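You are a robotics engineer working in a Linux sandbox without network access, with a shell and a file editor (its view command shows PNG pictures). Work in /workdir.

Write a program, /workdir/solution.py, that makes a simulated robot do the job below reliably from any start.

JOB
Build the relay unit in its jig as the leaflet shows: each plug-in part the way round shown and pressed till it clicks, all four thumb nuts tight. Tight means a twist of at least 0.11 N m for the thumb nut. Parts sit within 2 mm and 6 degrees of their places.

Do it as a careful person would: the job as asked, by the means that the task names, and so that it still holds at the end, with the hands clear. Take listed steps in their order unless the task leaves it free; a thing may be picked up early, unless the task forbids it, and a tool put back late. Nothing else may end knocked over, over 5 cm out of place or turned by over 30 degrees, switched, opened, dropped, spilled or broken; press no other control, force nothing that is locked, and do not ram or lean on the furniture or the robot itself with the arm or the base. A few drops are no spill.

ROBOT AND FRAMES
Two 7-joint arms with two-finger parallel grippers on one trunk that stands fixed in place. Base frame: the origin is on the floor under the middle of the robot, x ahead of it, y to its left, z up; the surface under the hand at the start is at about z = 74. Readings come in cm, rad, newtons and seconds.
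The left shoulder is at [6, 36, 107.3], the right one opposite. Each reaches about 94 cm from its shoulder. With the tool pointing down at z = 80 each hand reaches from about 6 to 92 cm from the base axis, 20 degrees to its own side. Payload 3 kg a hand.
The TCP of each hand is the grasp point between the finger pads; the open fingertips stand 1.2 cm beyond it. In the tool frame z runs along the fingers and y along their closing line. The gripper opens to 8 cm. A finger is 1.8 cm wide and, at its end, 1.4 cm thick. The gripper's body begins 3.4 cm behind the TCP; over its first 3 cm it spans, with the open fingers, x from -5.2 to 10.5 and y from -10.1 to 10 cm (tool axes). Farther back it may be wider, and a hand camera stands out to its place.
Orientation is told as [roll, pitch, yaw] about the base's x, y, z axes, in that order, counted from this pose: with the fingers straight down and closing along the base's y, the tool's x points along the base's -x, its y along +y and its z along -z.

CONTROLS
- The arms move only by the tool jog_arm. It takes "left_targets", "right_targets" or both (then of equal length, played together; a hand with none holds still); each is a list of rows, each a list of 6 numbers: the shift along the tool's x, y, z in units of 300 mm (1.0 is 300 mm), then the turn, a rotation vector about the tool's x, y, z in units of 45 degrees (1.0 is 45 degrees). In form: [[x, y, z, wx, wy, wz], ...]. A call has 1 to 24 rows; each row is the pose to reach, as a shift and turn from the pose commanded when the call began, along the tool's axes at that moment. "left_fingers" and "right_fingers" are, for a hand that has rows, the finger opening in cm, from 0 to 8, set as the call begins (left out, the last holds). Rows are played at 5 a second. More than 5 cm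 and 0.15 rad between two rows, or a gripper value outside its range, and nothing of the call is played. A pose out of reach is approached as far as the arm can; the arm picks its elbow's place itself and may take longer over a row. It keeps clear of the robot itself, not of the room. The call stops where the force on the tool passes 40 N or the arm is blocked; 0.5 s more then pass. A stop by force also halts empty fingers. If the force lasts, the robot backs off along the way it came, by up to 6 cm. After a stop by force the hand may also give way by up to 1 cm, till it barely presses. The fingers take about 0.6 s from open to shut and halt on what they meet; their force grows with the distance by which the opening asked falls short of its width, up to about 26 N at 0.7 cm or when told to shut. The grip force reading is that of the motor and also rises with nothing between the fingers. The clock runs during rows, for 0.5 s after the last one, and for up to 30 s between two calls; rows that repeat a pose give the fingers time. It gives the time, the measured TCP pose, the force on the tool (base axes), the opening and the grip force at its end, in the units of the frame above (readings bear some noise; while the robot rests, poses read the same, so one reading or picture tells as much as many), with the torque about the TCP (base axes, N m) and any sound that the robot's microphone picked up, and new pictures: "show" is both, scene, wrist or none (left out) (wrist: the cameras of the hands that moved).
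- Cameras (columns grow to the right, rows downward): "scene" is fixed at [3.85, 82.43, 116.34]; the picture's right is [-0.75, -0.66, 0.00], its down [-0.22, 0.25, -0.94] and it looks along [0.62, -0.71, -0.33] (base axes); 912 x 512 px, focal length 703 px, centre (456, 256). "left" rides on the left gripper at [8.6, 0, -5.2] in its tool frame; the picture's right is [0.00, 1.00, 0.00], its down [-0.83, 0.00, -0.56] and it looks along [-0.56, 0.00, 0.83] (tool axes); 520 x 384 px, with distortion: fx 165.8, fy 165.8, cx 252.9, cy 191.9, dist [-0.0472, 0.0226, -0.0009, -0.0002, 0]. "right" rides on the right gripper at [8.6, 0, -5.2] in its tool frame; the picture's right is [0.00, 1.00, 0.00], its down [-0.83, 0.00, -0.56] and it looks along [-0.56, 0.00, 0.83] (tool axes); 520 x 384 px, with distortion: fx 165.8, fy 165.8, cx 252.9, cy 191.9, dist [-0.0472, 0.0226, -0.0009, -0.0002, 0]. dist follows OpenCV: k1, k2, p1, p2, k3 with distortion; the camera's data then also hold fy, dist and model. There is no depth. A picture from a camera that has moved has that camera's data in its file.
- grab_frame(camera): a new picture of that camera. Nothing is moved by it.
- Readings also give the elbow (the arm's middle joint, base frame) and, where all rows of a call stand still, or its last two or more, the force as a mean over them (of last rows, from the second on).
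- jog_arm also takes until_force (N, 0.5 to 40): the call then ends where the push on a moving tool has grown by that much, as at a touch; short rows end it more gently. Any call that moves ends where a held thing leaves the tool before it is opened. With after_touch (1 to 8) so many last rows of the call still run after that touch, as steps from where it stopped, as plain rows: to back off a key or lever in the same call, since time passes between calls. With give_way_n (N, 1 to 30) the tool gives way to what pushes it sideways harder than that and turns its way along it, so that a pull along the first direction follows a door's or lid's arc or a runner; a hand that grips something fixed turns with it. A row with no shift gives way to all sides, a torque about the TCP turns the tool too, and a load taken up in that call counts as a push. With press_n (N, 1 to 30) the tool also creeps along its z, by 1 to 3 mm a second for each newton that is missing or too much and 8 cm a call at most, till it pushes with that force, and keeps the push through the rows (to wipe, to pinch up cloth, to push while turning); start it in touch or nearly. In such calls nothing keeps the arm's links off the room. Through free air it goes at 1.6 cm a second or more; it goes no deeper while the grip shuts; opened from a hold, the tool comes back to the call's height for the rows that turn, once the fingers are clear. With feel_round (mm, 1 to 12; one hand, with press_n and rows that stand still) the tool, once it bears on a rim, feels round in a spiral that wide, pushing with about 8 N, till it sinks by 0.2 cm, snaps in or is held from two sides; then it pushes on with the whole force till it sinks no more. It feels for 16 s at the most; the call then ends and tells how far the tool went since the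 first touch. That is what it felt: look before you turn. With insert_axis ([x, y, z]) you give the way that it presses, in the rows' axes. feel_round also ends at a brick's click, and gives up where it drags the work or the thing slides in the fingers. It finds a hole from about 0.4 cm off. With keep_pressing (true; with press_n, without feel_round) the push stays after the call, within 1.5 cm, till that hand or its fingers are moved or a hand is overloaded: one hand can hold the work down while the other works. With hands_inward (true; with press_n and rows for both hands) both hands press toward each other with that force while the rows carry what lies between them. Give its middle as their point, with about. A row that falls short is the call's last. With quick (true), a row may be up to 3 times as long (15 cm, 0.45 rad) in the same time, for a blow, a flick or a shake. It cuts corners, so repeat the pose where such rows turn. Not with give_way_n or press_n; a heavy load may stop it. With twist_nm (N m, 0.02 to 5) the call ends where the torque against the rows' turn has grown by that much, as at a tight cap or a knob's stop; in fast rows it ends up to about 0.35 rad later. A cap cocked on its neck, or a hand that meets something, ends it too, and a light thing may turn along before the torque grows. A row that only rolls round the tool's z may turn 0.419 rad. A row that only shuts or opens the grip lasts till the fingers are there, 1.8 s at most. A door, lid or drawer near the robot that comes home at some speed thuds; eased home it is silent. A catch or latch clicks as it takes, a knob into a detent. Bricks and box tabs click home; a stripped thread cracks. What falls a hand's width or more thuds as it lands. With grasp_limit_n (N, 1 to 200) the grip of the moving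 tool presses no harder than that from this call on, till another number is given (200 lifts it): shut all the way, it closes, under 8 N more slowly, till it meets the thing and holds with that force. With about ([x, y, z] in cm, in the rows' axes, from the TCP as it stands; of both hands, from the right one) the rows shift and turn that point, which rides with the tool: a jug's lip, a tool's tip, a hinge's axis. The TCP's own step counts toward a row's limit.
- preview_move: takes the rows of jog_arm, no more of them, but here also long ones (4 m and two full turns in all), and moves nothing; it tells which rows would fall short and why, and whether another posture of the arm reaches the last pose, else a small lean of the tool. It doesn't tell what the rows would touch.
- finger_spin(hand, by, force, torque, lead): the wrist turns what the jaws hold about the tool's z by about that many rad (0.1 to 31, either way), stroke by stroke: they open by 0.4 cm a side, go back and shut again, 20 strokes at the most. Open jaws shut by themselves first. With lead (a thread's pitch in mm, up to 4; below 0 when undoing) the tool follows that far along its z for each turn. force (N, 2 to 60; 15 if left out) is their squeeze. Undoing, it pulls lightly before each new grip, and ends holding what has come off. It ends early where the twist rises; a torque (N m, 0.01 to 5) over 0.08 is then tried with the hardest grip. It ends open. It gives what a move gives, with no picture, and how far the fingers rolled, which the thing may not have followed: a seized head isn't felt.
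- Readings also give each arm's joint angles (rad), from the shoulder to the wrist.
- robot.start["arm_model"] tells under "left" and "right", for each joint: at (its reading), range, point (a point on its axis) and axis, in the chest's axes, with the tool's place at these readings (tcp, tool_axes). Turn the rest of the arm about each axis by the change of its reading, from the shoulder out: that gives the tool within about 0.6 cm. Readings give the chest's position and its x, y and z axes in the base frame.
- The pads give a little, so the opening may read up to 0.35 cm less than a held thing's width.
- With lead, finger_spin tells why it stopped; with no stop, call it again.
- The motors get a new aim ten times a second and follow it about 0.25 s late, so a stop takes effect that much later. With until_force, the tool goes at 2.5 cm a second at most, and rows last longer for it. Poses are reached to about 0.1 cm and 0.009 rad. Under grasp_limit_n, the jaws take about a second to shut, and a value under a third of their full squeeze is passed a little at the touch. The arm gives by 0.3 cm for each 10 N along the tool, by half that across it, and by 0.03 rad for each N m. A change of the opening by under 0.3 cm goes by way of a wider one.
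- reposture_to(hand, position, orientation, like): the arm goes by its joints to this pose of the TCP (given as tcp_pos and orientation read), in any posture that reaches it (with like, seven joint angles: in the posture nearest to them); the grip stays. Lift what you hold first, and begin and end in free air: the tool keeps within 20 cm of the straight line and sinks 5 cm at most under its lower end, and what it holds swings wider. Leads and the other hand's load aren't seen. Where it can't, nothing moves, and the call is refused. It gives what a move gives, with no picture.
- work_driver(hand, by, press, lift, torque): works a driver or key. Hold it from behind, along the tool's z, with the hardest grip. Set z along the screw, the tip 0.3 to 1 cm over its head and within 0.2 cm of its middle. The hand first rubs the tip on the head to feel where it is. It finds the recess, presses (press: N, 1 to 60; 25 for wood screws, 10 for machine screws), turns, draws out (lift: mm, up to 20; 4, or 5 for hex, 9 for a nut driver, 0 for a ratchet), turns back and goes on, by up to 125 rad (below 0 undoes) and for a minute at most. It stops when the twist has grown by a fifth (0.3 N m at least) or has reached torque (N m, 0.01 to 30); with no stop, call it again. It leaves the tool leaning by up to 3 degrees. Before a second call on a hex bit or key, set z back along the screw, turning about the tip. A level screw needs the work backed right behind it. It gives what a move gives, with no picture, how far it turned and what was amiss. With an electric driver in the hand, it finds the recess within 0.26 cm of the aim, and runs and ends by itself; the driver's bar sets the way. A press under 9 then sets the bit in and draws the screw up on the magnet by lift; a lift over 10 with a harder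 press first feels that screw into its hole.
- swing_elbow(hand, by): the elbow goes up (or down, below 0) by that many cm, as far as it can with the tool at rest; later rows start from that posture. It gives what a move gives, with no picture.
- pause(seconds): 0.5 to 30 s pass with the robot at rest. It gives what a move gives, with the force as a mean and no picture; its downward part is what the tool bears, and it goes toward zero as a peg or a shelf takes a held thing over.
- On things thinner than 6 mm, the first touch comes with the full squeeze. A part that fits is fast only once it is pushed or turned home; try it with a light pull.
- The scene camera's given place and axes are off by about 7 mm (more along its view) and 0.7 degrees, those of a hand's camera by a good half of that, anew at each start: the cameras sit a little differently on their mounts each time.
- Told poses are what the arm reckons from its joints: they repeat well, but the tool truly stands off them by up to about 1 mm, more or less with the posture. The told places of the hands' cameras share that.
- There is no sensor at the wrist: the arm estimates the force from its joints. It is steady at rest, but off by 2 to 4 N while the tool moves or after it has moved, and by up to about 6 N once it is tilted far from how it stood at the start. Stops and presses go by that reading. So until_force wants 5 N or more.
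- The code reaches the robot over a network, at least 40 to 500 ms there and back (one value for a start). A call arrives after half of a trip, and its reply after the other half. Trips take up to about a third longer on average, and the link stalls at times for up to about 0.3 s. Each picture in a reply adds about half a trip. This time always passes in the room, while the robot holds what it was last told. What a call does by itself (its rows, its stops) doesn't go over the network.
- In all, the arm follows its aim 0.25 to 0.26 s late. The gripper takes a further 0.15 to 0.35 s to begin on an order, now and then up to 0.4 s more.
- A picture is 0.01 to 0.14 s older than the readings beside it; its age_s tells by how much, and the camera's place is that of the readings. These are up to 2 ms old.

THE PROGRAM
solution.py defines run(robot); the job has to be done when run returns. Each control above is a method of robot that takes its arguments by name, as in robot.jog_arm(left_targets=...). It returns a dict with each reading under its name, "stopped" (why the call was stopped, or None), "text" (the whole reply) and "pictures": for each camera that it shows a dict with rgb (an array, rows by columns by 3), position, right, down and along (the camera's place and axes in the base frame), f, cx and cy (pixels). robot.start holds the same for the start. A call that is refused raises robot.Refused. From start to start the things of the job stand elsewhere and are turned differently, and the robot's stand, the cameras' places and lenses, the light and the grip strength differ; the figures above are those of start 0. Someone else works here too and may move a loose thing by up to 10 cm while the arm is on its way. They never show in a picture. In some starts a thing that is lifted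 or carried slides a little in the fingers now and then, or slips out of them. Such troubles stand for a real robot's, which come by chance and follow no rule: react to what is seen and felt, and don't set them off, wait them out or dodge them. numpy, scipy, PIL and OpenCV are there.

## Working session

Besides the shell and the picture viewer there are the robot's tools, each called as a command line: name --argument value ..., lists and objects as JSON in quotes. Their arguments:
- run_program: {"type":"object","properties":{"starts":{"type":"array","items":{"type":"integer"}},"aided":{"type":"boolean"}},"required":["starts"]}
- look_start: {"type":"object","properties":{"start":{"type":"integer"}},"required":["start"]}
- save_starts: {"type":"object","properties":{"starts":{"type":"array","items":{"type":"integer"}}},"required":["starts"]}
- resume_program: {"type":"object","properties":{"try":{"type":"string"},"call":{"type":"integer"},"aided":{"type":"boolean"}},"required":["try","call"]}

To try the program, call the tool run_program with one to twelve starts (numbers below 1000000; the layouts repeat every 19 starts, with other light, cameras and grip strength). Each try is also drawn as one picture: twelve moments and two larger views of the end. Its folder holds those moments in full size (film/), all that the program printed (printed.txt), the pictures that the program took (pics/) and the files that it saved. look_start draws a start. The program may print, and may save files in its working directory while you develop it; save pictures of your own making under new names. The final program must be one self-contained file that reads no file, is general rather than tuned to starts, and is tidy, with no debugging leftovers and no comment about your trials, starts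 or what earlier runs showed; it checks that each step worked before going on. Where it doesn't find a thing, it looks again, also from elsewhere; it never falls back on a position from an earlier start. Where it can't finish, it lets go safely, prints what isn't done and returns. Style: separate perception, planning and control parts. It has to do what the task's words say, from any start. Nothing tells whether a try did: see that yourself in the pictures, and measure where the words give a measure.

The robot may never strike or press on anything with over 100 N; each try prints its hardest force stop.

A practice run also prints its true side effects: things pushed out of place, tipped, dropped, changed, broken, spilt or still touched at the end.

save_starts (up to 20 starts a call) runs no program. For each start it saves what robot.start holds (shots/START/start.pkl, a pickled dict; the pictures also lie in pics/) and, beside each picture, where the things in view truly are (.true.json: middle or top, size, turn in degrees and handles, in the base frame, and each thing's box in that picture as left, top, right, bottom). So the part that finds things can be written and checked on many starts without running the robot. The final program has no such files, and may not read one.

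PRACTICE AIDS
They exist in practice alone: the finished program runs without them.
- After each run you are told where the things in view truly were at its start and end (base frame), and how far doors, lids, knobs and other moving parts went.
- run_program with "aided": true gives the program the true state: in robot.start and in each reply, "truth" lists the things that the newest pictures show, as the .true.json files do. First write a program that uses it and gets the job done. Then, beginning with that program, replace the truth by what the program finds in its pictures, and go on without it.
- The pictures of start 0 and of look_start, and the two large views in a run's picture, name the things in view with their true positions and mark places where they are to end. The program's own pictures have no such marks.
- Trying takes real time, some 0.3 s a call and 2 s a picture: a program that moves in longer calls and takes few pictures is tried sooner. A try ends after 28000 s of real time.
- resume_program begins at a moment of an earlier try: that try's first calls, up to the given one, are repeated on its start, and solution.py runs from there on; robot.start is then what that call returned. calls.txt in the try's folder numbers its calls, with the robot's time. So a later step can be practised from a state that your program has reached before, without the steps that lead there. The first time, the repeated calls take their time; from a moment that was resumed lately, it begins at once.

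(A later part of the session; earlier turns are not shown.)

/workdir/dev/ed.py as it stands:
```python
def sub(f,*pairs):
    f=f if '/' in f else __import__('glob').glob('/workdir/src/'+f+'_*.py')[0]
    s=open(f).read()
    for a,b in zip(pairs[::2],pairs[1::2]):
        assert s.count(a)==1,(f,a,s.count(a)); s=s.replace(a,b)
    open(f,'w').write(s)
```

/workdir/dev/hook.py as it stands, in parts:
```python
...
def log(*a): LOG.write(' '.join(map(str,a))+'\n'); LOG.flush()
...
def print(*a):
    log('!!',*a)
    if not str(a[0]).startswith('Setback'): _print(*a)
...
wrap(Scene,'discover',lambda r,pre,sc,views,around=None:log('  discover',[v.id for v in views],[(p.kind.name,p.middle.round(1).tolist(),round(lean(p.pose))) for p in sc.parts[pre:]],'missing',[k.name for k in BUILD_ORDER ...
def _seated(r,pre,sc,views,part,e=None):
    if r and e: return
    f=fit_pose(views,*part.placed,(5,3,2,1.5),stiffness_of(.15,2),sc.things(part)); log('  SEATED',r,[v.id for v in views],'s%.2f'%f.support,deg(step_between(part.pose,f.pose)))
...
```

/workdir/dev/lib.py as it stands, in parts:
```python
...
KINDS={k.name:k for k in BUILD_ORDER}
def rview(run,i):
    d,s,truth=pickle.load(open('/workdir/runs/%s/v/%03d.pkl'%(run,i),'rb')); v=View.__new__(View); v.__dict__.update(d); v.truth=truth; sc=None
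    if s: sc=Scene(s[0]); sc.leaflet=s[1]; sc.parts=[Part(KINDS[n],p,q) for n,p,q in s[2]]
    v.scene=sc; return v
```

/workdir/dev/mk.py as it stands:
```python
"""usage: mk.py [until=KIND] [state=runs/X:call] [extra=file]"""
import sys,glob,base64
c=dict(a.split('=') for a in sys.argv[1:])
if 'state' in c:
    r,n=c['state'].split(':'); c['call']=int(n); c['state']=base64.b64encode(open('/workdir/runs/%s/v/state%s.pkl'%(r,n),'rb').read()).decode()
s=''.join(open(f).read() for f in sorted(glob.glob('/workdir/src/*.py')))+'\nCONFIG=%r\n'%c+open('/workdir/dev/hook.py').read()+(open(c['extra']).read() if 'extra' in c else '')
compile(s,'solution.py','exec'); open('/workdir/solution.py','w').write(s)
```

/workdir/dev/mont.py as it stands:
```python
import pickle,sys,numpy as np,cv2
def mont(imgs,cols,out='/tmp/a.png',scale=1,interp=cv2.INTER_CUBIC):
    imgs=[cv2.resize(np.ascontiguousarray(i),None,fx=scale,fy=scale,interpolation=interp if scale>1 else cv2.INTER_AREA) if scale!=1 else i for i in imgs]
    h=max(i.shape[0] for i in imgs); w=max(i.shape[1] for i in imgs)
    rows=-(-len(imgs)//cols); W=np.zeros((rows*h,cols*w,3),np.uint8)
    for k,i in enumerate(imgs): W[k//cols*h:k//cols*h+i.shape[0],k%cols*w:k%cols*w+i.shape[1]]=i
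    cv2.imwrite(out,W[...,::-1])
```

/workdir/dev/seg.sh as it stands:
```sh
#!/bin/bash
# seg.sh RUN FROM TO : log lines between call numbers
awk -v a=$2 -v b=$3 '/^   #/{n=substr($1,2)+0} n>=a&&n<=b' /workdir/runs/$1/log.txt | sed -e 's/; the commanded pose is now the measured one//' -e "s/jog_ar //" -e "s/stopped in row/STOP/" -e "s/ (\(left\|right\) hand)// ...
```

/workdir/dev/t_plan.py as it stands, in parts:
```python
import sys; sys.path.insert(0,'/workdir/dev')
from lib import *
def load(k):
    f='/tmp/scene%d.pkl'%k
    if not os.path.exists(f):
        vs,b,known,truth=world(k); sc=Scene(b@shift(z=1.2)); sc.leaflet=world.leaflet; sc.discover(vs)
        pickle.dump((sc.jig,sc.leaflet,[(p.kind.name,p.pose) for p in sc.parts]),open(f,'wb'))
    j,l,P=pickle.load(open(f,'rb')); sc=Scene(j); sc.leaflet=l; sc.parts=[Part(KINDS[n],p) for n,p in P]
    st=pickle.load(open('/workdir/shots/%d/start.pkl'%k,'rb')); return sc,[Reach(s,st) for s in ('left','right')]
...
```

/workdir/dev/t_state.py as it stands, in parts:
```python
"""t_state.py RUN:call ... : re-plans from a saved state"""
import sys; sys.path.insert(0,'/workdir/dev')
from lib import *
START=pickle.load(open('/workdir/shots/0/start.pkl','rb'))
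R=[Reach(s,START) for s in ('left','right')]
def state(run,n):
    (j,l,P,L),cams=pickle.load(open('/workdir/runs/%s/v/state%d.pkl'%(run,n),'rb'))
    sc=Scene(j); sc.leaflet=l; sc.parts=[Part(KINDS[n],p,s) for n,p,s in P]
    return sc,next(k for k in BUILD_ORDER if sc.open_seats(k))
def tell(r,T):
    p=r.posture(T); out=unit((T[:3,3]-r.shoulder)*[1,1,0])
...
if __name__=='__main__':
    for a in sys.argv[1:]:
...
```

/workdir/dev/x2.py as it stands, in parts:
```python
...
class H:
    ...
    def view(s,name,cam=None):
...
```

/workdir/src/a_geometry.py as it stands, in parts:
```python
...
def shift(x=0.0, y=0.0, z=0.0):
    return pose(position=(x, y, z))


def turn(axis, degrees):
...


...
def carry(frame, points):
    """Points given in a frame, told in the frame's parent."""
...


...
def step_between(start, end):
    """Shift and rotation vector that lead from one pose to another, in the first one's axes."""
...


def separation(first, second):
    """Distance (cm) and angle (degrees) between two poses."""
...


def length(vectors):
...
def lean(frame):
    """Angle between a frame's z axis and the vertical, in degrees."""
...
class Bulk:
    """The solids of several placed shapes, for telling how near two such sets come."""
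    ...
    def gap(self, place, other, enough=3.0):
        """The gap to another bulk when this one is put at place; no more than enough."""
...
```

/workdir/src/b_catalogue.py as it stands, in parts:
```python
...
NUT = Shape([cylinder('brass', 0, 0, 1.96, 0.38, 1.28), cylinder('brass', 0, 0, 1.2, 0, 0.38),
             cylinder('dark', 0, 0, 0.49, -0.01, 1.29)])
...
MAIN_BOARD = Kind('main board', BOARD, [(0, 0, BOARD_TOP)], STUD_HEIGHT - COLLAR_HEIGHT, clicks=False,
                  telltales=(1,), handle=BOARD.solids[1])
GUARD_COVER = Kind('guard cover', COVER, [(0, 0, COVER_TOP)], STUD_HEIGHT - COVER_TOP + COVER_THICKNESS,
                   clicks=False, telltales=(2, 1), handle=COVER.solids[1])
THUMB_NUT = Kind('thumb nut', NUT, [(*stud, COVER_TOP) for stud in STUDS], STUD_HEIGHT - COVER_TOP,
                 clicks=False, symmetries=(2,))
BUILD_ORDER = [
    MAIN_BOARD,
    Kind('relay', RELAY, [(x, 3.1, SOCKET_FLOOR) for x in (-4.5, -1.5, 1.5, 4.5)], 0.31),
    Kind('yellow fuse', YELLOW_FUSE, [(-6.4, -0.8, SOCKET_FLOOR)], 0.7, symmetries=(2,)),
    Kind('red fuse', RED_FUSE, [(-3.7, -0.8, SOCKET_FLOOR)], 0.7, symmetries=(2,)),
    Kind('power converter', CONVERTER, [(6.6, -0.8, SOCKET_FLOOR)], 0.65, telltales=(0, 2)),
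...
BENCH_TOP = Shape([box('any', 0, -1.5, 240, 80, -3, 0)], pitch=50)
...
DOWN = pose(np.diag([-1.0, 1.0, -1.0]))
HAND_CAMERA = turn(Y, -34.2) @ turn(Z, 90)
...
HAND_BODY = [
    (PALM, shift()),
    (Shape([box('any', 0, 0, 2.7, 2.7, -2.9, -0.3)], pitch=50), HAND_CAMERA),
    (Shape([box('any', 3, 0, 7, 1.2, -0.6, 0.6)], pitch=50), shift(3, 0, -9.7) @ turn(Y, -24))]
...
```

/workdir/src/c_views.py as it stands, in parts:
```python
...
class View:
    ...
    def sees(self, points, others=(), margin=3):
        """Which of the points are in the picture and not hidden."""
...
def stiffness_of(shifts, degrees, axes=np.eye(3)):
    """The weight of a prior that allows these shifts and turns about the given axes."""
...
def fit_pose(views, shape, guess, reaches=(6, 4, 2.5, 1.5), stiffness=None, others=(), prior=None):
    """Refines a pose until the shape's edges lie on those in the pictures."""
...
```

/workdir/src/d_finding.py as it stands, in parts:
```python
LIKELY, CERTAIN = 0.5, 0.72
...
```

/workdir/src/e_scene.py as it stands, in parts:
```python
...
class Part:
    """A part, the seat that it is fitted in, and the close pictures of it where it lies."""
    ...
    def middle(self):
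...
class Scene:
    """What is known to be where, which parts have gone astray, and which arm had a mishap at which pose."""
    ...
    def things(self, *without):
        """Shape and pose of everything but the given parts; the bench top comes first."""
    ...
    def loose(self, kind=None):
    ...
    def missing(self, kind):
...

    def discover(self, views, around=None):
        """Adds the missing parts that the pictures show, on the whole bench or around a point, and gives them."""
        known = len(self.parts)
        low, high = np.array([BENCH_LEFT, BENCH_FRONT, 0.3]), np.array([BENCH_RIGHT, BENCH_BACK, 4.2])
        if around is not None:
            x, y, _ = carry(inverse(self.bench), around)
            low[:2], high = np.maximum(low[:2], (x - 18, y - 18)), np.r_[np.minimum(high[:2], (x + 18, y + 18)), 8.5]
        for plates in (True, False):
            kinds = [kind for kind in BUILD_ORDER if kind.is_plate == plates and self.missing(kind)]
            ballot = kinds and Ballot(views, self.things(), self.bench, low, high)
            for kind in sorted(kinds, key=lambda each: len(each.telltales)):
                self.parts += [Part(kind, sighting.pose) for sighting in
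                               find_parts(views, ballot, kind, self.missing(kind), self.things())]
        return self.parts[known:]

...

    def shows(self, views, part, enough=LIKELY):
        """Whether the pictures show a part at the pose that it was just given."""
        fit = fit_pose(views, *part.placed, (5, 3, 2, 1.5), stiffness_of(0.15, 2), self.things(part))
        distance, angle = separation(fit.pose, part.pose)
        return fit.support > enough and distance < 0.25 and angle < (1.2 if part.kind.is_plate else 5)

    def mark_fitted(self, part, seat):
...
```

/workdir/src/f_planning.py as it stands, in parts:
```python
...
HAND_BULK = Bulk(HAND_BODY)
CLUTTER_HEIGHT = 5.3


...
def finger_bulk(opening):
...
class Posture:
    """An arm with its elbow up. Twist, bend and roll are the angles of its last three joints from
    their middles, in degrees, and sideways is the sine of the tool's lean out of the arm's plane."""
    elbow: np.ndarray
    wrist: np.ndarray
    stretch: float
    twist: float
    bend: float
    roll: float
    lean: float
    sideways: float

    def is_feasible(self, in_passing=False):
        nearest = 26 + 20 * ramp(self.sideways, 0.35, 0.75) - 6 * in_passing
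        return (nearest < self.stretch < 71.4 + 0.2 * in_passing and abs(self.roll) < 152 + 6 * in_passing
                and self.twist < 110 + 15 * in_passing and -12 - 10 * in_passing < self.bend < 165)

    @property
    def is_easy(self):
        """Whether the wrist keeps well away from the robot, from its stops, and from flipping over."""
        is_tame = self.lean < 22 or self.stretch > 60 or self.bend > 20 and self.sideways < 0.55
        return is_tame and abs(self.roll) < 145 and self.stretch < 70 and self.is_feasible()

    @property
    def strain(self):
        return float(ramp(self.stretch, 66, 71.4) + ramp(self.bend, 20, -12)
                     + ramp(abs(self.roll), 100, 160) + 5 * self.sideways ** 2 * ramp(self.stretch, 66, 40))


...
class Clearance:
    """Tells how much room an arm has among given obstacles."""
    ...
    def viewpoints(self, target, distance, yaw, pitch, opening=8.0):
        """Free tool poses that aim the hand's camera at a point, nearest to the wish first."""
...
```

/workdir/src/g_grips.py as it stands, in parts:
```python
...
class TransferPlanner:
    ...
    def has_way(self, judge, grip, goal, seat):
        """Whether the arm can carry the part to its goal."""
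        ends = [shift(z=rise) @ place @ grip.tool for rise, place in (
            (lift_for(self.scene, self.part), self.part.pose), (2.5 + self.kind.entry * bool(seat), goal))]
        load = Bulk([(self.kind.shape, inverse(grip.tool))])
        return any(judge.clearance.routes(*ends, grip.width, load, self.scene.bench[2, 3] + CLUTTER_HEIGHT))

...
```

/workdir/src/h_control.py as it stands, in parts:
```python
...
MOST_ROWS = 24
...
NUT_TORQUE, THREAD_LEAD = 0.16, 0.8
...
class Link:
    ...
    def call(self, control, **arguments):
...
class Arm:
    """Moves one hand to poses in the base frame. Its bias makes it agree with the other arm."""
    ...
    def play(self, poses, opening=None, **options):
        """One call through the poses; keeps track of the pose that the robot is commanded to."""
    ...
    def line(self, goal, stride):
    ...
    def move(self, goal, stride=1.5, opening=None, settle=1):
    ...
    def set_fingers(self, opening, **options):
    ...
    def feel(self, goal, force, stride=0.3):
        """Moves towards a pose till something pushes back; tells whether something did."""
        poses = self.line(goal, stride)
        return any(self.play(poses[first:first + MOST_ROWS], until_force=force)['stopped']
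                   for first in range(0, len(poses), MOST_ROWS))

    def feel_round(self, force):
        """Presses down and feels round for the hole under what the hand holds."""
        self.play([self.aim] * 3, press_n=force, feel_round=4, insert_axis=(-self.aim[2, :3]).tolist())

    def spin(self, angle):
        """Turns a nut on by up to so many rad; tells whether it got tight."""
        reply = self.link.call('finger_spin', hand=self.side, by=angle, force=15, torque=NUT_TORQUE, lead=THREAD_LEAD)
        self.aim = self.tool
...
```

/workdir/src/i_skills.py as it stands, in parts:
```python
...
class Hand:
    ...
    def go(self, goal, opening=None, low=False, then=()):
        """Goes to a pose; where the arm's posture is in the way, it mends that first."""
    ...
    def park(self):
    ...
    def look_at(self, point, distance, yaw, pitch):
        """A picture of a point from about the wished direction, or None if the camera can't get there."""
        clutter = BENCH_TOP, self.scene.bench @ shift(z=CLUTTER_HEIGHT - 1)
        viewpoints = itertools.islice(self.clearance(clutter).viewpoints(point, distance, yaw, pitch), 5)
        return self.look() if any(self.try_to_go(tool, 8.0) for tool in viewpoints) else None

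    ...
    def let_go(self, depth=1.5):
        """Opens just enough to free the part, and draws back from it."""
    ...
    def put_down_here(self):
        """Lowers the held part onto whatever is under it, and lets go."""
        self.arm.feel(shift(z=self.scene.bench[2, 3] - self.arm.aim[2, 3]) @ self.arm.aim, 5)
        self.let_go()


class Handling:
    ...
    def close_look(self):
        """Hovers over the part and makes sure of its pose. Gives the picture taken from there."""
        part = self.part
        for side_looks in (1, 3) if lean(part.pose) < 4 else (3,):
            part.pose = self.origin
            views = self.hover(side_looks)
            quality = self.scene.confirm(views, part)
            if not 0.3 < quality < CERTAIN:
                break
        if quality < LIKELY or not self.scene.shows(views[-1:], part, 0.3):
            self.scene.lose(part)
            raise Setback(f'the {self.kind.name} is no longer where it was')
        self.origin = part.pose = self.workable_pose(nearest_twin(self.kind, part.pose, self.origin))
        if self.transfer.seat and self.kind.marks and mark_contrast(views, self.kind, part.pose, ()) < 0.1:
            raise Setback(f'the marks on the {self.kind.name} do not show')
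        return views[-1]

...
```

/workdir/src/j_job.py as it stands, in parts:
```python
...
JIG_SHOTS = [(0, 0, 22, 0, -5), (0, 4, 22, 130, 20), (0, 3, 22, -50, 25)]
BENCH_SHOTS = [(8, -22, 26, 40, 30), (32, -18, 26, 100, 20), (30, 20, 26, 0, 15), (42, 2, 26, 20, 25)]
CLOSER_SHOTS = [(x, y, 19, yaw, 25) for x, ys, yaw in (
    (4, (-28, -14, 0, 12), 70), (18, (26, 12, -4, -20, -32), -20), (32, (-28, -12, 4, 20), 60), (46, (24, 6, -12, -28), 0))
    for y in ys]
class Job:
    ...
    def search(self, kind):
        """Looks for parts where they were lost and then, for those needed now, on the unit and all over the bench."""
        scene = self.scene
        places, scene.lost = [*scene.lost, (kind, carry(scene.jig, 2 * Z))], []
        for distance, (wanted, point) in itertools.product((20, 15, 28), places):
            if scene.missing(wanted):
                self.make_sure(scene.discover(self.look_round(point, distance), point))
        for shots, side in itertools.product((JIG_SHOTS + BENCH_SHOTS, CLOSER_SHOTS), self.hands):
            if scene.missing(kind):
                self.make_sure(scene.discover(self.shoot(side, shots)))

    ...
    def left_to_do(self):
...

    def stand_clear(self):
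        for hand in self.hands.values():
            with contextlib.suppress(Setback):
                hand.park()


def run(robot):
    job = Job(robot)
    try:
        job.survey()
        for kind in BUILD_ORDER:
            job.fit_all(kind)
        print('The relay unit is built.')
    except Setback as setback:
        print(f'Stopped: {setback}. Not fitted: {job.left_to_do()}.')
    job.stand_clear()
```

```bash
cd /workdir && grep -h "finger" runs/01[3-6]*/log.txt | grep "by': 18" | tail -14 | cut -c1-260; grep -h "finger_spin" runs/017_start6/calls.txt | tail -4 | cut -c1-400; ls runs | head -40 | tr '\n' ' '; grep -rl "crack" runs/*/printed.txt runs/*/log.txt 2>/dev/null | head
```

```text
   #928 t8491 finger l 0 {'by': 18, 'force': 15, 'torque': 0.16, 'lead': 0.8} [55.56, -18.68, 82.07] F [-0.7, -0.7, 1.8] Mz 0.01 w 2.9 0.1   15.708
   #929 t8551 finger l 0 {'by': 18, 'force': 15, 'torque': 0.16, 'lead': 0.8} [55.48, -18.68, 82.07] F [0.2, 1.5, 0.4] Mz 0.03 w 2.9 0.0   15.708
   #718 t1393 finger r 0 {'by': 18, 'force': 15, 'torque': 0.16, 'lead': 0.8} [69.9, -8.11, 82.07] F [-0.3, 0.1, 0.7] Mz 0.1 w 2.93 0.1   17.977
   #719 t1453 finger r 0 {'by': 18, 'force': 15, 'torque': 0.16, 'lead': 0.8} [69.9, -8.12, 81.78] F [0.6, 0.5, 0.2] Mz 0.24 w 2.93 0.1   15.708
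   #720 t1487 finger r 0 {'by': 18, 'force': 15, 'torque': 0.16, 'lead': 0.8} [69.85, -8.12, 81.76] F [2.4, 0.3, -0.4] Mz 0.14 w 2.93 0.1 the twist at the wrist rose to the torque asked for  4.782
   #741 t1580 finger r 0 {'by': 18, 'force': 15, 'torque': 0.16, 'lead': 0.8} [60.64, 6.76, 82.02] F [0.7, 1.4, 0.9] Mz 0.22 w 2.93 0.1   17.977
   #742 t1640 finger r 0 {'by': 18, 'force': 15, 'torque': 0.16, 'lead': 0.8} [60.68, 6.82, 81.72] F [0.1, 0.4, 1.3] Mz 0.35 w 2.93 0.1   15.708
   #743 t1675 finger r 0 {'by': 18, 'force': 15, 'torque': 0.16, 'lead': 0.8} [60.63, 6.75, 81.76] F [0.5, 0.3, 1.1] Mz 0.31 w 2.96 0.0 the twist at the wrist rose to the torque asked for  4.451
   #781 t1794 finger r 0 {'by': 18, 'force': 15, 'torque': 0.16, 'lead': 0.8} [60.73, -8.77, 82.08] F [0.7, 1.3, 0.5] Mz 0.19 w 3.13 0.0   17.994
   #782 t1854 finger r 0 {'by': 18, 'force': 15, 'torque': 0.16, 'lead': 0.8} [60.74, -8.77, 81.93] F [1.2, 1.0, 0.8] Mz 0.23 w 2.93 0.0   16.057
   #783 t1897 finger r 0 {'by': 18, 'force': 15, 'torque': 0.16, 'lead': 0.8} [60.7, -8.79, 81.9] F [0.2, -0.3, 0.6] Mz 0.19 w 2.9 0.1 the twist at the wrist rose to the torque asked for  3.892
   #826 t2032 finger l 0 {'by': 18, 'force': 15, 'torque': 0.16, 'lead': 0.8} [69.83, 6.16, 82.41] F [-1.1, -0.5, 0.0] Mz 0.02 w 3.13 0.0   17.994
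   #827 t2093 finger l 0 {'by': 18, 'force': 15, 'torque': 0.16, 'lead': 0.8} [69.8, 6.21, 82.25] F [-0.2, -1.3, -0.6] Mz 0.08 w 2.93 0.1   16.057
   #828 t2135 finger l 0 {'by': 18, 'force': 15, 'torque': 0.16, 'lead': 0.8} [69.83, 6.08, 82.23] F [-1.0, -0.1, 0.9] Mz -0.06 w 2.9 0.1 the twist at the wrist rose to the torque asked for  3.892
515 1300.5 s finger_spin
540 1389.2 s finger_spin
541 1449.4 s finger_spin
542 1497.2 s finger_spin
002_start1 003_start1 004_start1 005_start1 006_start1 007_start1 008_start1 009_start1 010_start0 010_start14 010_start2 011_start1 011_start11 011_start12 011_start13 011_start15 011_start17 011_start3 011_start4 011_start5 011_start6 011_start8 011_start9 012_start1 013_start14 013_start17 013_start2 014_start0 014_start17 014_start2 014_start4 015_start1 015_start11 015_start13 015_start15 015_start3 015_start5 015_start8 015_start9 016_start10 
```

```bash
cd /workdir && cat > /tmp/e.py <<'E'
import sys; sys.path.insert(0,'/workdir/dev')
from ed import sub
sub('e','''    def shows(self, views, part, enough=LIKELY):
        """Whether the pictures show a part at the pose that it was just given."""
        fit = fit_pose(views, *part.placed, (5, 3, 2, 1.5), stiffness_of(0.15, 2), self.things(part))
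        distance, angle = separation(fit.pose, part.pose)
        return fit.support > enough and distance < 0.25 and angle < (1.2 if part.kind.is_plate else 5)
''','''    def shows(self, views, part, enough=LIKELY, degrees=None):
        """Whether the pictures show a part at the pose that it was just given."""
        fit = fit_pose(views, *part.placed, (5, 3, 2, 1.5), stiffness_of(0.15, 2), self.things(part))
        distance, angle = separation(fit.pose, part.pose)
        return fit.support > enough and distance < 0.25 and angle < (degrees or (1.2 if part.kind.is_plate else 5))

    def lacks(self, view, part):
        """Whether a picture has a clear sight of a part's place, and the part is not there."""
        in_sight = view.sees(carry(part.pose, [part.kind.handle.centre]), self.things(part)).all()
        return in_sight and not self.shows([view], part, 0.3, 6)
''','''    def discover(self, views, around=None):''','''    @property
    def clutter_top(self):
        """A level above all parts whose places are not known; a lost plate may lie on the tips of the studs."""
        return self.bench[2, 3] + (10.3 if self.missing(MAIN_BOARD) or self.missing(GUARD_COVER) else 5.3)

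    def discover(self, views, around=None):''')
sub('f','''CLUTTER_HEIGHT = 5.3
''','')
sub('g','self.scene.bench[2, 3] + CLUTTER_HEIGHT','self.scene.clutter_top')
sub('i','self.scene.bench[2, 3] + CLUTTER_HEIGHT','self.scene.clutter_top',
'''self.scene.bench @ shift(z=CLUTTER_HEIGHT - 1)''','''shift(z=self.scene.clutter_top - 1 - self.scene.bench[2, 3]) @ self.scene.bench''',
'''not self.scene.shows(views[-1:], part, 0.3):''','''self.scene.lacks(views[-1], part):''',
'''        """Lowers the held part onto whatever is under it, and lets go."""
        self.arm.feel(shift(z=self.scene.bench[2, 3] - self.arm.aim[2, 3]) @ self.arm.aim, 5)
        self.let_go()
''','''        """Lowers the held part, if there is one, onto whatever is under it, and lets go."""
        if self.part:
            self.arm.feel(shift(z=self.scene.bench[2, 3] - self.arm.aim[2, 3]) @ self.arm.aim, 5)
            self.let_go()
''')
sub('h','''        """Moves towards a pose till something pushes back; tells whether something did."""
        poses = self.line(goal, stride)
        return any(self.play(poses[first:first + MOST_ROWS], until_force=force)['stopped']
                   for first in range(0, len(poses), MOST_ROWS))
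''','''        """Moves towards a pose till something pushes back; tells whether something did.

        The force reading also jumps when the arm sets off, so an early touch has to be felt twice.
        """
        def touches():
            poses = self.line(goal, stride)
            return any(self.play(poses[first:first + MOST_ROWS], until_force=force)['stopped']
                       for first in range(0, len(poses), MOST_ROWS))

        half_way = separation(self.aim, goal)[0] / 2
        return touches() and (separation(self.aim, goal)[0] < half_way or touches())
''')
sub('j','''        scene = self.scene
        self.search(kind)
''','''        scene = self.scene
        self.empty_hands()
        self.search(kind)
''','''    def stand_clear(self):
        for hand in self.hands.values():
            with contextlib.suppress(Setback):
                hand.park()
''','''    def empty_hands(self):
        for hand in self.hands.values():
            hand.put_down_here()

    def stand_clear(self):
        for step in (self.empty_hands, *(hand.park for hand in self.hands.values())):
            with contextlib.suppress(Setback):
                step()
''','''        print(f'Stopped: {setback}. Not fitted: {job.left_to_do()}.')
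    job.stand_clear()''','''        print(f'Stopped: {setback}. Not fitted: {job.left_to_do()}.')
    finally:
        job.stand_clear()''')
sub('/workdir/dev/hook.py','def _seated(r,pre,sc,views,part,e=None):','def _seated(r,pre,sc,views,part,e=None,d=None):')
E
python3 /tmp/e.py; cat > /tmp/t3.py <<'E'
import sys; sys.path.insert(0,'/workdir/dev')
from t_plan import *
for k in (0,3,8):
    sc,R=load(k); sc.parts=[]
    for r in R:
        m=-r.sign; out=[]
        for x,y,d,yaw,pitch in JIG_SHOTS+BENCH_SHOTS+CLOSER_SHOTS[:3]:
            T=[next(Clearance(r,[*sc.things(),(BENCH_TOP,shift(z=h-1)@sc.bench)]).viewpoints(carry(sc.bench,(m*x,y,1)),d,m*yaw,pitch),None) for h in (5.3,10.3)]
            out.append('-' if T[0] is None or T[1] is None else '%.0f/%.0f'%separation(*T))
        print(k,r.side,out)
E
python3 /tmp/t3.py; bash dev/seg.sh 019_start25 208 215 200; bash dev/seg.sh 019_start29 502 506 200
```

```text
0 left ['0/0', '0/0', '0/0', '0/0', '0/0', '0/0', '0/0', '3/0', '3/0', '3/0']
0 right ['0/0', '0/0', '0/0', '0/0', '0/0', '0/0', '0/0', '3/0', '3/0', '3/0']
3 left ['0/0', '0/0', '0/0', '0/0', '0/0', '0/0', '0/0', '3/0', '3/0', '3/0']
3 right ['0/0', '0/0', '0/0', '0/0', '0/0', '0/0', '0/0', '3/0', '3/0', '3/0']
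8 left ['0/0', '0/0', '0/0', '0/0', '0/0', '0/0', '0/0', '3/0', '3/0', '3/0']
8 right ['0/0', '0/0', '0/0', '0/0', '0/0', '0/0', '0/0', '3/0', '3/0', '3/0']
 #210 t383 r 7 {right_fingers: 4.26} [39.69 -3.07 77.98] F [0.9 -1.8 1.2] Mz 0.16 w 4.23 0.0 
 confirm v [47 48 49 50] q1.02 s1.02 [-0. 0.09 0.05 0.04 0.03 0.01] [38.38 -1.11 74.65] lean 90 mark 0.93
 #212 t386 r 2 {right_fingers: 4.26} [39.22 -2.48 76.65] F [1.8 -1.4 1.1] Mz 0.14 w 4.23 0.0 
 #213 t388 r 4 {until_force: 8} [39.28 -2.4 76.52] F [1.9 -1.9 0.4] Mz 0.16 w 4.23 0.0 STOP 3: the force on the tool changed by as much as was asked; the commanded pose now lies on the rows line as fa
 #214 t389 r 3 [39.43 -3.13 77.92] F [0.9 -2.0 0.4] Mz -0.05 w 4.23 0.0 
!! Setback: the fingers met something beside the relay.
== relay after call 214 t 389 real 442
 #502 t932 l 8 {left_fingers: 4.05} [42.62 1.97 78.35] F [-1.6 -0.1 -0.4] Mz 0.01 w 4.0 0.0 
 confirm v [113 114 115 116] q1.02 s1.02 [ 0.05 -0.03 0.28 -0.97 0.09 0. ] [41.5 3.86 74.79] lean 90 mark 1.22
 #504 t936 l 2 {left_fingers: 4.05} [42.42 2.3 77.14] F [-0.9 -1.3 -1.3] Mz -0.02 w 4.0 0.1 
 #505 t938 l 5 {until_force: 8} [42.32 2.42 76.87] F [0.0 -1.4 -1.4] Mz 0.06 w 4.0 0.0 STOP 4: the force on the tool changed by as much as was asked; the commanded pose now lies on the rows line as fa
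 #506 t939 l 3 [42.79 1.67 78.29] F [1.5 -0.2 -4.0] Mz 0.11 w 4.0 0.0 
!! Setback: the fingers met something beside the power converter.
== power converter after call 506 t 939 real 860
```

```bash
cd /workdir && grep -h "#213 " runs/019_start25/log.txt | cut -c1-500; grep -h "#505 " runs/019_start29/log.txt | cut -c1-500; grep -h -B14 "#213 " runs/019_start25/log.txt | grep PLAN;  grep -h -B14 "#505 " runs/019_start29/log.txt | grep PLAN; cat > /tmp/t4.py <<'E'
import sys,re; sys.path.insert(0,'/workdir/dev')
from lib import *
for f in sorted(glob.glob('/workdir/runs/01[6-9]*/log.txt')):
    L=open(f).read().splitlines(); v=None
    for l in L:
        m=re.match(r'\s+confirm v \[([\d, ]+)\]',l)
        if m: v=max(map(int,m.group(1).split(',')))
        if "'until_force': 8" in l and v is not None:
            d=pickle.load(open(f.replace('log.txt','v/%03d.pkl'%v),'rb'))[0]; T=d['tool'].copy()
            if T[2,0]<-0.3:
                T[:3,3]=eval(re.search(r'\} (\[.*?\])',l).group(1)); cam=Bulk(HAND_BODY[1:])
                print(f.split('/')[3],l.split()[0],'lean %.0f x_z %.2f tcp z %.2f cam low %.2f'%(lean(T@DOWN),T[2,0],T[2,3],carry(T,cam.points)[:,2].min()),carry(T,HAND_CAMERA[:3,3]).round(1),'STOP' if 'changed' in l else '')
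E
python3 /tmp/t4.py
```

```text
   #213 t388 jog_ar r 4 {'until_force': 8} [39.28, -2.4, 76.52] F [1.9, -1.9, 0.4] Mz 0.16 w 4.23 0.0 stopped in row 3 (right hand): the force on the tool changed by as much as was asked; the commanded pose now lies on the row's line, as far along as the tool got  
   #505 t938 jog_ar l 5 {'until_force': 8} [42.32, 2.42, 76.87] F [0.0, -1.4, -1.4] Mz 0.06 w 4.0 0.0 stopped in row 4 (left hand): the force on the tool changed by as much as was asked; the commanded pose now lies on the row's line, as far along as the tool got  
  PLAN right relay [38.42 -1.03 74.65] lean 90 -> ('STAGE', array([38.3 , -3.97]), 0) cost 8.2 depth 0.55 w 2.86 tilts [30, 60] 8s
  PLAN left power converter [41.38  4.11 74.84] lean 90 -> ('STAGE', array([38.34,  4.06]), 0) cost 7.0 depth 0.80 w 2.65 tilts [33, 57] 4s
016_start10 #253 lean 33 x_z -0.55 tcp z 75.78 cam low 74.26 [41.3 -1.5 75.4] 
016_start10 #394 lean 24 x_z -0.41 tcp z 78.23 cam low 78.46 [47.2  7.8 79.5] 
016_start10 #766 lean 30 x_z -0.50 tcp z 75.60 cam low 74.67 [25.1  9.2 75.8] 
016_start10 #1113 lean 30 x_z -0.50 tcp z 75.68 cam low 74.74 [32.5 14.1 75.8] 
016_start12 #205 lean 33 x_z -0.54 tcp z 76.12 cam low 74.68 [40.8  6.8 75.8] 
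016_start12 #337 lean 30 x_z -0.50 tcp z 75.77 cam low 74.88 [39.7  6.1 76. ] 
016_start12 #578 lean 30 x_z -0.50 tcp z 76.24 cam low 75.36 [64.9 18.6 76.4] 
016_start12 #786 lean 30 x_z -0.50 tcp z 75.67 cam low 74.76 [44.9 14.5 75.8] 
016_start14 #323 lean 27 x_z -0.46 tcp z 75.72 cam low 75.38 [ 27.8 -16.9  76.4] 
016_start16 #347 lean 27 x_z -0.45 tcp z 75.59 cam low 75.28 [ 46.1 -29.1  76.3] 
016_start16 #603 lean 33 x_z -0.54 tcp z 75.75 cam low 74.30 [ 47.7 -11.9  75.4] 
016_start16 #692 lean 28 x_z -0.48 tcp z 76.00 cam low 75.38 [35.8 -4.8 76.5] 
016_start18 #348 lean 27 x_z -0.45 tcp z 75.61 cam low 75.31 [43.3  8.  76.4] 
016_start18 #509 lean 33 x_z -0.54 tcp z 75.67 cam low 74.20 [ 48.1 -12.1  75.3] 
016_start18 #910 lean 30 x_z -0.50 tcp z 75.54 cam low 74.67 [46.3  6.9 75.8] 
016_start18 #984 lean 27 x_z -0.45 tcp z 75.68 cam low 75.35 [82.3 23.6 76.4] 
016_start18 #1041 lean 30 x_z -0.50 tcp z 75.66 cam low 74.72 [50.  43.4 75.8] 
016_start18 #1076 lean 30 x_z -0.50 tcp z 75.79 cam low 74.87 [39.2 18.8 76. ] 
016_start2 #370 lean 33 x_z -0.55 tcp z 76.32 cam low 74.83 [34.6  5.3 76. ] 
016_start6 #163 lean 27 x_z -0.46 tcp z 75.70 cam low 75.36 [78.3 41.3 76.4] 
016_start6 #215 lean 24 x_z -0.41 tcp z 75.65 cam low 75.91 [59.6 47.2 76.9] 
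016_start6 #250 lean 30 x_z -0.50 tcp z 76.61 cam low 75.70 [45.9  6.1 76.8] 
016_start6 #376 lean 30 x_z -0.50 tcp z 75.85 cam low 74.95 [37.  -2.7 76. ] 
016_start6 #539 lean 30 x_z -0.50 tcp z 75.75 cam low 74.86 [25.1 20.5 76. ] 
018_start19 #270 lean 33 x_z -0.55 tcp z 75.85 cam low 74.35 [58.2  1.3 75.5] 
018_start19 #447 lean 30 x_z -0.50 tcp z 75.64 cam low 74.73 [58.1 12.5 75.8] 
018_start19 #513 lean 30 x_z -0.50 tcp z 75.61 cam low 74.70 [58.5 12.8 75.8] 
018_start20 #478 lean 33 x_z -0.55 tcp z 76.51 cam low 75.01 [ 41.4 -19.3  76.1] 
018_start20 #615 lean 33 x_z -0.55 tcp z 77.40 cam low 75.90 [60.1  7.  77. ] 
018_start20 #872 lean 33 x_z -0.55 tcp z 75.97 cam low 74.47 [ 38.6 -13.8  75.6] 
018_start22 #323 lean 30 x_z -0.50 tcp z 75.76 cam low 74.86 [45.1  8.4 75.9] 
018_start22 #437 lean 36 x_z -0.59 tcp z 76.64 cam low 74.61 [ 48.1 -12.5  75.8] 
018_start22 #550 lean 33 x_z -0.55 tcp z 75.76 cam low 74.28 [48.  -1.5 75.4] 
018_start22 #726 lean 33 x_z -0.54 tcp z 75.85 cam low 74.40 [55.9 11.9 75.5] 
018_start23 #178 lean 20 x_z -0.34 tcp z 76.90 cam low 77.95 [81.5 29.2 78.9] 
018_start23 #207 lean 30 x_z -0.50 tcp z 75.67 cam low 74.74 [ 50.3 -16.1  75.8] 
018_start23 #438 lean 30 x_z -0.50 tcp z 75.74 cam low 74.85 [ 40.4 -15.7  75.9] 
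018_start23 #802 lean 30 x_z -0.50 tcp z 75.69 cam low 74.79 [ 43.3 -18.1  75.9] 
018_start23 #1033 lean 33 x_z -0.55 tcp z 75.95 cam low 74.44 [43.3 16.2 75.6] 
018_start24 #385 lean 30 x_z -0.50 tcp z 75.72 cam low 74.78 [49.7 -5.8 75.9] 
018_start24 #986 lean 33 x_z -0.54 tcp z 75.93 cam low 74.47 [47.2  3.9 75.6] 
018_start24 #1053 lean 33 x_z -0.54 tcp z 75.90 cam low 74.44 [ 43.9 -12.5  75.6] 
018_start24 #1148 lean 22 x_z -0.32 tcp z 76.42 cam low 77.32 [49.  18.2 78.5] 
018_start24 #1259 lean 30 x_z -0.50 tcp z 75.65 cam low 74.78 [49.5  0.  75.9] 
018_start24 #1301 lean 30 x_z -0.50 tcp z 75.67 cam low 74.79 [49.9 -2.5 75.9] 
018_start24 #1345 lean 30 x_z -0.50 tcp z 75.74 cam low 74.85 [49.7 -2.5 75.9] 
018_start24 #1385 lean 30 x_z -0.50 tcp z 75.59 cam low 74.67 [49.7 -2.6 75.8] 
018_start24 #1466 lean 30 x_z -0.50 tcp z 75.74 cam low 74.85 [49.7 -3.  75.9] 
018_start24 #1506 lean 30 x_z -0.50 tcp z 75.66 cam low 74.78 [49.6 -3.2 75.9] 
018_start24 #1653 lean 30 x_z -0.50 tcp z 75.66 cam low 74.76 [47.2  4.3 75.8] 
018_start24 #1695 lean 30 x_z -0.50 tcp z 75.64 cam low 74.80 [47.4  4.  75.9] 
018_start24 #1735 lean 30 x_z -0.50 tcp z 75.63 cam low 74.74 [47.2  4.1 75.8] 
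018_start24 #1778 lean 30 x_z -0.50 tcp z 75.68 cam low 74.79 [47.3  3.9 75.9] 
018_start24 #1818 lean 30 x_z -0.50 tcp z 75.64 cam low 74.73 [47.4  3.8 75.8] 
018_start24 #1861 lean 30 x_z -0.50 tcp z 75.68 cam low 74.78 [47.7  3.6 75.9] 
018_start24 #1929 lean 30 x_z -0.50 tcp z 75.68 cam low 74.80 [48.5  2.8 75.9] 
018_start24 #1990 lean 30 x_z -0.50 tcp z 75.69 cam low 74.82 [48.5  2.9 75.9] 
018_start24 #2053 lean 30 x_z -0.50 tcp z 75.65 cam low 74.77 [48.6  2.8 75.9] 
018_start24 #2093 lean 30 x_z -0.50 tcp z 75.63 cam low 74.71 [48.4  3.  75.8] 
018_start24 #2136 lean 30 x_z -0.50 tcp z 75.66 cam low 74.76 [48.7  2.4 75.8] 
018_start24 #2226 lean 30 x_z -0.50 tcp z 75.68 cam low 74.80 [ 44.4 -16.2  75.9] 
018_start24 #2266 lean 30 x_z -0.50 tcp z 75.66 cam low 74.75 [ 43.9 -16.3  75.8] 
018_start27 #305 lean 30 x_z -0.50 tcp z 75.83 cam low 74.95 [46.  11.5 76. ] 
018_start27 #411 lean 30 x_z -0.50 tcp z 75.82 cam low 74.96 [ 40.3 -15.6  76. ] 
018_start28 #120 lean 24 x_z -0.41 tcp z 76.54 cam low 76.76 [81.2 23.4 77.8] 
018_start28 #198 lean 30 x_z -0.50 tcp z 75.62 cam low 74.68 [60.1  7.3 75.8] 
018_start28 #304 lean 30 x_z -0.50 tcp z 75.65 cam low 74.75 [42.8 -9.3 75.8] 
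018_start28 #352 lean 30 x_z -0.50 tcp z 75.64 cam low 74.73 [77.  18.8 75.8] 
018_start28 #500 lean 20 x_z -0.33 tcp z 76.81 cam low 77.91 [ 48.1 -26.3  78.8] 
019_start21 #457 lean 30 x_z -0.50 tcp z 75.71 cam low 74.78 [41.4  7.3 75.9] 
019_start21 #575 lean 30 x_z -0.50 tcp z 75.64 cam low 74.75 [ 45.3 -13.8  75.8] 
019_start21 #855 lean 33 x_z -0.54 tcp z 75.85 cam low 74.40 [ 44.  -14.9  75.5] 
019_start21 #978 lean 30 x_z -0.50 tcp z 75.54 cam low 74.67 [47.9  0.5 75.8] 
019_start21 #1468 lean 30 x_z -0.50 tcp z 82.21 cam low 81.29 [ 53.3 -13.1  82.4] 
019_start25 #213 lean 30 x_z -0.50 tcp z 76.52 cam low 75.60 [ 44.5 -11.   76.7] STOP
019_start25 #303 lean 30 x_z -0.50 tcp z 75.80 cam low 74.90 [45.3 -9.8 76. ] 
019_start25 #396 lean 30 x_z -0.50 tcp z 75.86 cam low 74.92 [45.5  3.1 76. ] 
019_start26 #297 lean 30 x_z -0.50 tcp z 75.76 cam low 74.84 [46.4 -5.9 75.9] 
019_start29 #166 lean 22 x_z -0.38 tcp z 80.62 cam low 81.23 [73.9 27.6 82.2] 
019_start29 #339 lean 30 x_z -0.50 tcp z 75.68 cam low 74.78 [47.  13.7 75.9] 
019_start29 #505 lean 33 x_z -0.54 tcp z 76.87 cam low 75.40 [47.4 -6.3 76.5] STOP
019_start29 #596 lean 33 x_z -0.54 tcp z 75.89 cam low 74.43 [38.4 18.5 75.6] 
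019_start30 #326 lean 30 x_z -0.50 tcp z 75.70 cam low 74.80 [ 48.4 -11.8  75.9] 
019_start30 #372 lean 30 x_z -0.50 tcp z 75.71 cam low 74.84 [41.4 -6.5 75.9] 
019_start30 #486 lean 33 x_z -0.55 tcp z 75.83 cam low 74.35 [ 41.4 -17.3  75.5] 
019_start30 #635 lean 30 x_z -0.50 tcp z 75.56 cam low 74.67 [ 48.4 -11.6  75.8] 
019_start30 #1177 lean 30 x_z -0.50 tcp z 75.77 cam low 74.87 [ 36.2 -20.2  76. ] 
019_start31 #134 lean 36 x_z -0.59 tcp z 77.25 cam low 75.23 [82.8 20.3 76.4] 
019_start31 #219 lean 36 x_z -0.59 tcp z 77.22 cam low 75.13 [83.1 20.4 76.3] 
019_start31 #239 lean 24 x_z -0.41 tcp z 77.03 cam low 77.26 [81.  18.4 78.3] 
019_start31 #277 lean 30 x_z -0.51 tcp z 77.11 cam low 76.14 [80.7 18.2 77.2] 
019_start31 #307 lean 24 x_z -0.40 tcp z 77.25 cam low 77.53 [80.9 18.1 78.5] 
019_start31 #373 lean 40 x_z -0.64 tcp z 77.45 cam low 74.68 [81.  17.9 75.9] 
019_start31 #477 lean 36 x_z -0.59 tcp z 77.27 cam low 75.20 [83.3 19.7 76.4] 
019_start31 #519 lean 36 x_z -0.59 tcp z 77.33 cam low 75.29 [83.2 19.6 76.5] 
019_start31 #651 lean 36 x_z -0.59 tcp z 77.42 cam low 75.34 [83.3 19.6 76.5] 
019_start31 #693 lean 36 x_z -0.59 tcp z 77.46 cam low 75.45 [83.2 19.7 76.6] 
019_start32 #189 lean 18 x_z -0.31 tcp z 77.14 cam low 78.55 [73.4  6.4 79.4] 
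019_start32 #304 lean 30 x_z -0.50 tcp z 75.66 cam low 74.74 [55.2 -4.7 75.8] 
019_start32 #413 lean 33 x_z -0.54 tcp z 75.84 cam low 74.38 [56.8  8.5 75.5] 
019_start32 #977 lean 24 x_z -0.41 tcp z 76.84 cam low 77.10 [53.  -3.9 78.1] 
019_start33 #399 lean 30 x_z -0.50 tcp z 75.71 cam low 74.78 [47.  12.  75.9] 
019_start33 #733 lean 30 x_z -0.50 tcp z 75.58 cam low 74.65 [48.6 -6.9 75.7] 
```

```bash
cd /workdir && cat > /tmp/t5.py <<'E'
import sys,re; sys.path.insert(0,'/workdir/dev')
from t_state import *
for run,v,pos,side in (('019_start25',50,[39.28,-2.4,76.52],1),('019_start29',116,[42.32,2.42,76.87],0)):
    d,(j,l,P,L),truth=pickle.load(open('/workdir/runs/%s/v/%03d.pkl'%(run,v),'rb')); T=d['tool'].copy(); T[:3,3]=pos
    sc=Scene(j); sc.leaflet=l; sc.parts=[Part(KINDS[n],p,s) for n,p,s in P]
    print(run,'jig',j[:3,3].round(1),tell(R[side],T))
    for s,p in sc.things()[1:]:
        g=HAND_BULK.gap(T,Bulk([(s,p)]),4); 
        if g<4: print('   ',p[:3,3].round(1),s.colours[0],'%.2f'%g)
    print([(q['name'],q['centre']) for q in truth if length(np.array(q['centre'])-pos)<17])
    print('missing',[k.name for k in BUILD_ORDER if sc.missing(k)])
E
python3 /tmp/t5.py; bash dev/seg.sh 019_start25 215 305 170 | grep -v "^ #" | head -20;  bash dev/seg.sh 019_start29 506 600 170 | grep -v "^ #" | head -20
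```

```text
019_start25 jig [60.3 -1.  75.3] (39,-2) lean30 dir -76 cam-0.5 str41 tw 56 bend 30 side0.50 roll  85
    [ 39.3 -11.9  74. ] green 2.52
[('plug-in relay', [38.4, -1.0, 74.6]), ('yellow fuse', [30.5, 11.7, 75.3]), ('power converter', [33.3, 5.0, 75.3]), ('terminal plug', [39.3, -11.9, 75.2])]
missing []
019_start29 jig [60.3  4.1 75.3] (42,2) lean33 dir 163 cam-0.5 str54 tw  9 bend 64 side0.14 roll-143
    [60.3  4.1 74.1] dark 3.27
    [60.3  4.1 75.3] black 3.63
    [45.6 -1.2 74. ] brass 3.38
    [60.3  4.1 76.2] green 3.12
[('power converter', [41.5, 3.9, 74.8])]
missing []
 discover [51 52 53] [(relay [38.4 -1.0 74.7] 90) (terminal plug [39.2 -11.9 75.3] 0) (thumb nut [41.5 0.7 74.7] 0) (power converter [33.3 4.9 75.4] 0)] missing []
 confirm v [54 55 56] q1.02 s1.02 [-0.01 0.01 0.01 -0.74 -0.01 0.01] [38.34 -1.04 74.66] lean 90 mark 0.87
 confirm v [57 58 59] q0.93 s0.93 [-0.01 -0.01 0. 0.01 0. 0.03] [ 39.23 -11.89 75.26] lean 0 mark 0.24
 confirm v [60 61 62] q0.90 s0.90 [ 0.04 0. -0.01 -0.01 0.01 83.36] [41.53 0.69 74.67] lean 0 mark 0.00
 confirm v [63 64 65] q1.08 s1.08 [ 0. 0.03 -0.04 -0.05 -0.02 0.05] [33.33 4.97 75.32] lean 0 mark 1.23
 PLAN left relay [38.34 -1.04 74.66] lean 90 -> (STAGE array([34.01 -3.22]) 90) cost 3.6 depth 0.80 w 2.98 tilts [0 0] 24s
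 confirm v [66 67 68 69] q0.97 s0.97 [-0.01 -0.06 -0.05 0.05 -0.03 -0. ] [38.36 -0.97 74.65] lean 90 mark 0.70
== relay after call 289 t 526 real 560
 PLAN left relay [35.26 -3.98 74.69] lean 90 -> (STAGE array([35.3 -3.97]) 0) cost 7.2 depth 0.55 w 2.86 tilts [30 60] 4s
 confirm v [71 72 73 74] q1.03 s1.03 [-0.04 -0.05 0.4 -1.41 0.03 -0.03] [35.61 -4.17 74.65] lean 90 mark 0.96
!! Setback: the fingers met something beside the power converter.
== power converter after call 506 t 939 real 860
 discover [117 118 119] [(thumb nut [45.6 -1.1 74.7] 0) (thumb nut [40.3 1.4 74.7] 0) (power converter [41.5 3.9 74.8] 90)] missing []
 confirm v [120 121 122] q0.91 s0.91 [ 0.07 -0. -0.02 0.01 0. -68.6 ] [45.54 -1.19 74.68] lean 0 mark 0.00
 confirm v [123 124 125] q0.90 s0.90 [ 0.01 0.01 -0.02 -0.01 0.01 33.74] [40.24 1.41 74.68] lean 0 mark 0.00
 confirm v [126 127 128] q0.96 s0.96 [-0.01 -0.02 -0.01 -0.5 0. 0.01] [41.48 3.89 74.84] lean 90 mark 0.00
 PLAN right power converter [41.48 3.89 74.84] lean 90 -> (STAGE array([38.34 5.76]) 90) cost 3.3 depth 1.10 w 2.56 tilts [0 0] 9s
 confirm v [129 130 131 132] q1.04 s1.04 [ 0.02 -0.01 -0.01 0.79 0. 0.02] [41.45 3.88 74.82] lean 90 mark 1.24
== power converter after call 578 t 1089 real 955
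 PLAN left power converter [38.34 7.09 74.84] lean 90 -> (STAGE array([38.34 7.06]) 0) cost 6.8 depth 0.80 w 2.65 tilts [33 57] 3s
 confirm v [134 135 136 137] q1.10 s1.10 [ 0.07 -0.01 0.39 0.1 0.05 -0. ] [38.35 7.48 74.77] lean 90 mark 1.18
 inhand v138 s0.94 [ 0.02 0. -0.05 -0.07 0.01 0.06] origin moved [ 0.02 0. -0.05]
```

```bash
cd /workdir && cat >> /tmp/t5.py <<'E'
    print('known nuts',[p.middle.round(1) for p in sc.loose(THUMB_NUT) if length(p.middle-pos)<12])
    n=shift(*([41.53,0.69,74.03] if side else [40.24,1.41,74.04]))
    print('finger gap to true nut',[round(finger_bulk(4.2 if side else 4.0).gap(T@shift(z=a),Bulk([(NUT,n)])),2) for a in (0,.3,.6,1)])
E
python3 /tmp/t5.py | grep -A1 known
```

```text
known nuts [array([37.9,  5. , 74.7])]
finger gap to true nut [0.11, -0.09, -0.3, -0.63]
--
known nuts [array([41.9, 10.8, 74.7]), array([45.6, -1.2, 74.7])]
finger gap to true nut [0.05, -0.1, -0.31, -0.39]
```

```bash
cd /workdir && cp backup/src_2100/h_control.py src/h_control.py && cat > dev/x_torque.py <<'E'

_spin0=Arm.spin; NUTS=[0]
def _spin(arm,angle):
    r=_spin0(arm,angle)
    if r:
        NUTS[0]+=1
        if NUTS[0]<=3:
            arm.set_fingers(0,grasp_limit_n=200); base=arm.aim; M=[]
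            for a in (0,0,-.3,-.6,-.9,-1.2,-1.6,-2,-2.5,-3,-4,-5,-7,-10,-15,-22,-30,-38):
                q=arm.play([base@turn(Z,a)]*2); M.append((round(np.degrees(step_between(base,arm.tool)[5]),1),q[arm.side+'_moment'][2]))
            log('  UNDO',M); arm.set_fingers(2.8); arm.move(base)
            _spin0(arm,6)
        else:
            for t in (.16,.2,.25,.3,.4,.5):
                q=arm.link.call('finger_spin',hand=arm.side,by=1.5,force=15,torque=t,lead=THREAD_LEAD); arm.aim=arm.tool
                log('  MORE',t,q['stopped'],q.get('fingers rolled'),q.get('heard'))
    return r
Arm.spin=_spin
E
python3 dev/mk.py extra=dev/x_torque.py cap=3300 && (timeout 500 python3 dev/t_plan.py 0 1 2 3 4 5 6 8 > /tmp/p1.txt 2>&1 &) ; timeout 500 python3 dev/t_plan.py 9 11 12 13 14 15 17 > /tmp/p2.txt 2>&1; sleep 20; cat /tmp/p1.txt /tmp/p2.txt | cut -c1-330
```

```text
0 20 36s relay:l c4.1(3.2) 10/10 1s | *relay:r c3.8(2.9) 24/24 3s | *relay:l c5.2(2.9) 0/0 3s | *relay:l c7.5(3.9) 33/57 2s | spacer:l c4.3(2.9) 10/10 1s
1 20 24s *converter:l c11.2(7.5) 56/56 4s | spacer:r c5.0(4.8) 20/20 2s
2 20 19s 
3 20 30s *relay:l c8.6(5.8) 48/48 4s | *fuse:l c1.8(1.8) 0/0 1s | *nut:l c4.2(2.3) 6/6 2s
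4 20 39s relay:l c8.0(5.2) 20/20 1s | *fuse:r c5.1(2.6) 6/6 4s | *plug:l c3.6(1.5) 0/0 4s | *plug:l c7.7(3.4) 33/57 1s | *nut:r c3.9(2.3) 6/6 6s | *nut:l c4.1(2.6) 12/12 2s
5 20 27s *nut:r c3.6(1.4) 0/0 5s | *nut:l c7.1(3.8) 45/29 2s
6 20 26s *relay:l c4.0(1.4) 0/0 4s | *relay:r c8.4(3.8) 51/39 1s
9 20 32s *relay:l c4.1(2.9) 24/24 2s | *relay:l c4.9(2.3) 0/0 4s | *relay:r c7.8(3.3) 30/60 1s | *fuse:l c12.2(8.7) 30/60 1s | *plug:l c3.4(2.1) 18/18 3s
11 20 29s *fuse:r c3.1(1.8) 0/0 2s | *spacer:r c6.3(4.3) 8/8 5s | *spacer:r c6.4(2.8) 48/42 1s
12 20 25s board:l c5.8(4.9) 16/20 0s | *plug:l c3.8(1.8) 0/0 4s | *plug:r c8.8(4.6) 54/36 1s | *nut:r c3.9(2.3) 12/12 4s
13 20 32s *board:l c3.6(2.7) 17/18 2s | *relay:l c6.3(3.3) 18/18 2s | *fuse:l c5.0(1.8) 0/0 5s | *fuse:l c12.6(8.7) 30/60 1s | spacer:r c4.0(2.9) 10/10 1s | *nut:r c1.7(1.5) 0/0 2s
14 20 17s 
15 20 26s *relay:l c5.4(2.9) 0/0 5s | *relay:l c8.5(3.8) 51/39 1s | *nut:r c7.2(5.1) 13/0 2s
17 20 27s *relay:l c2.2(1.2) 0/0 2s
```

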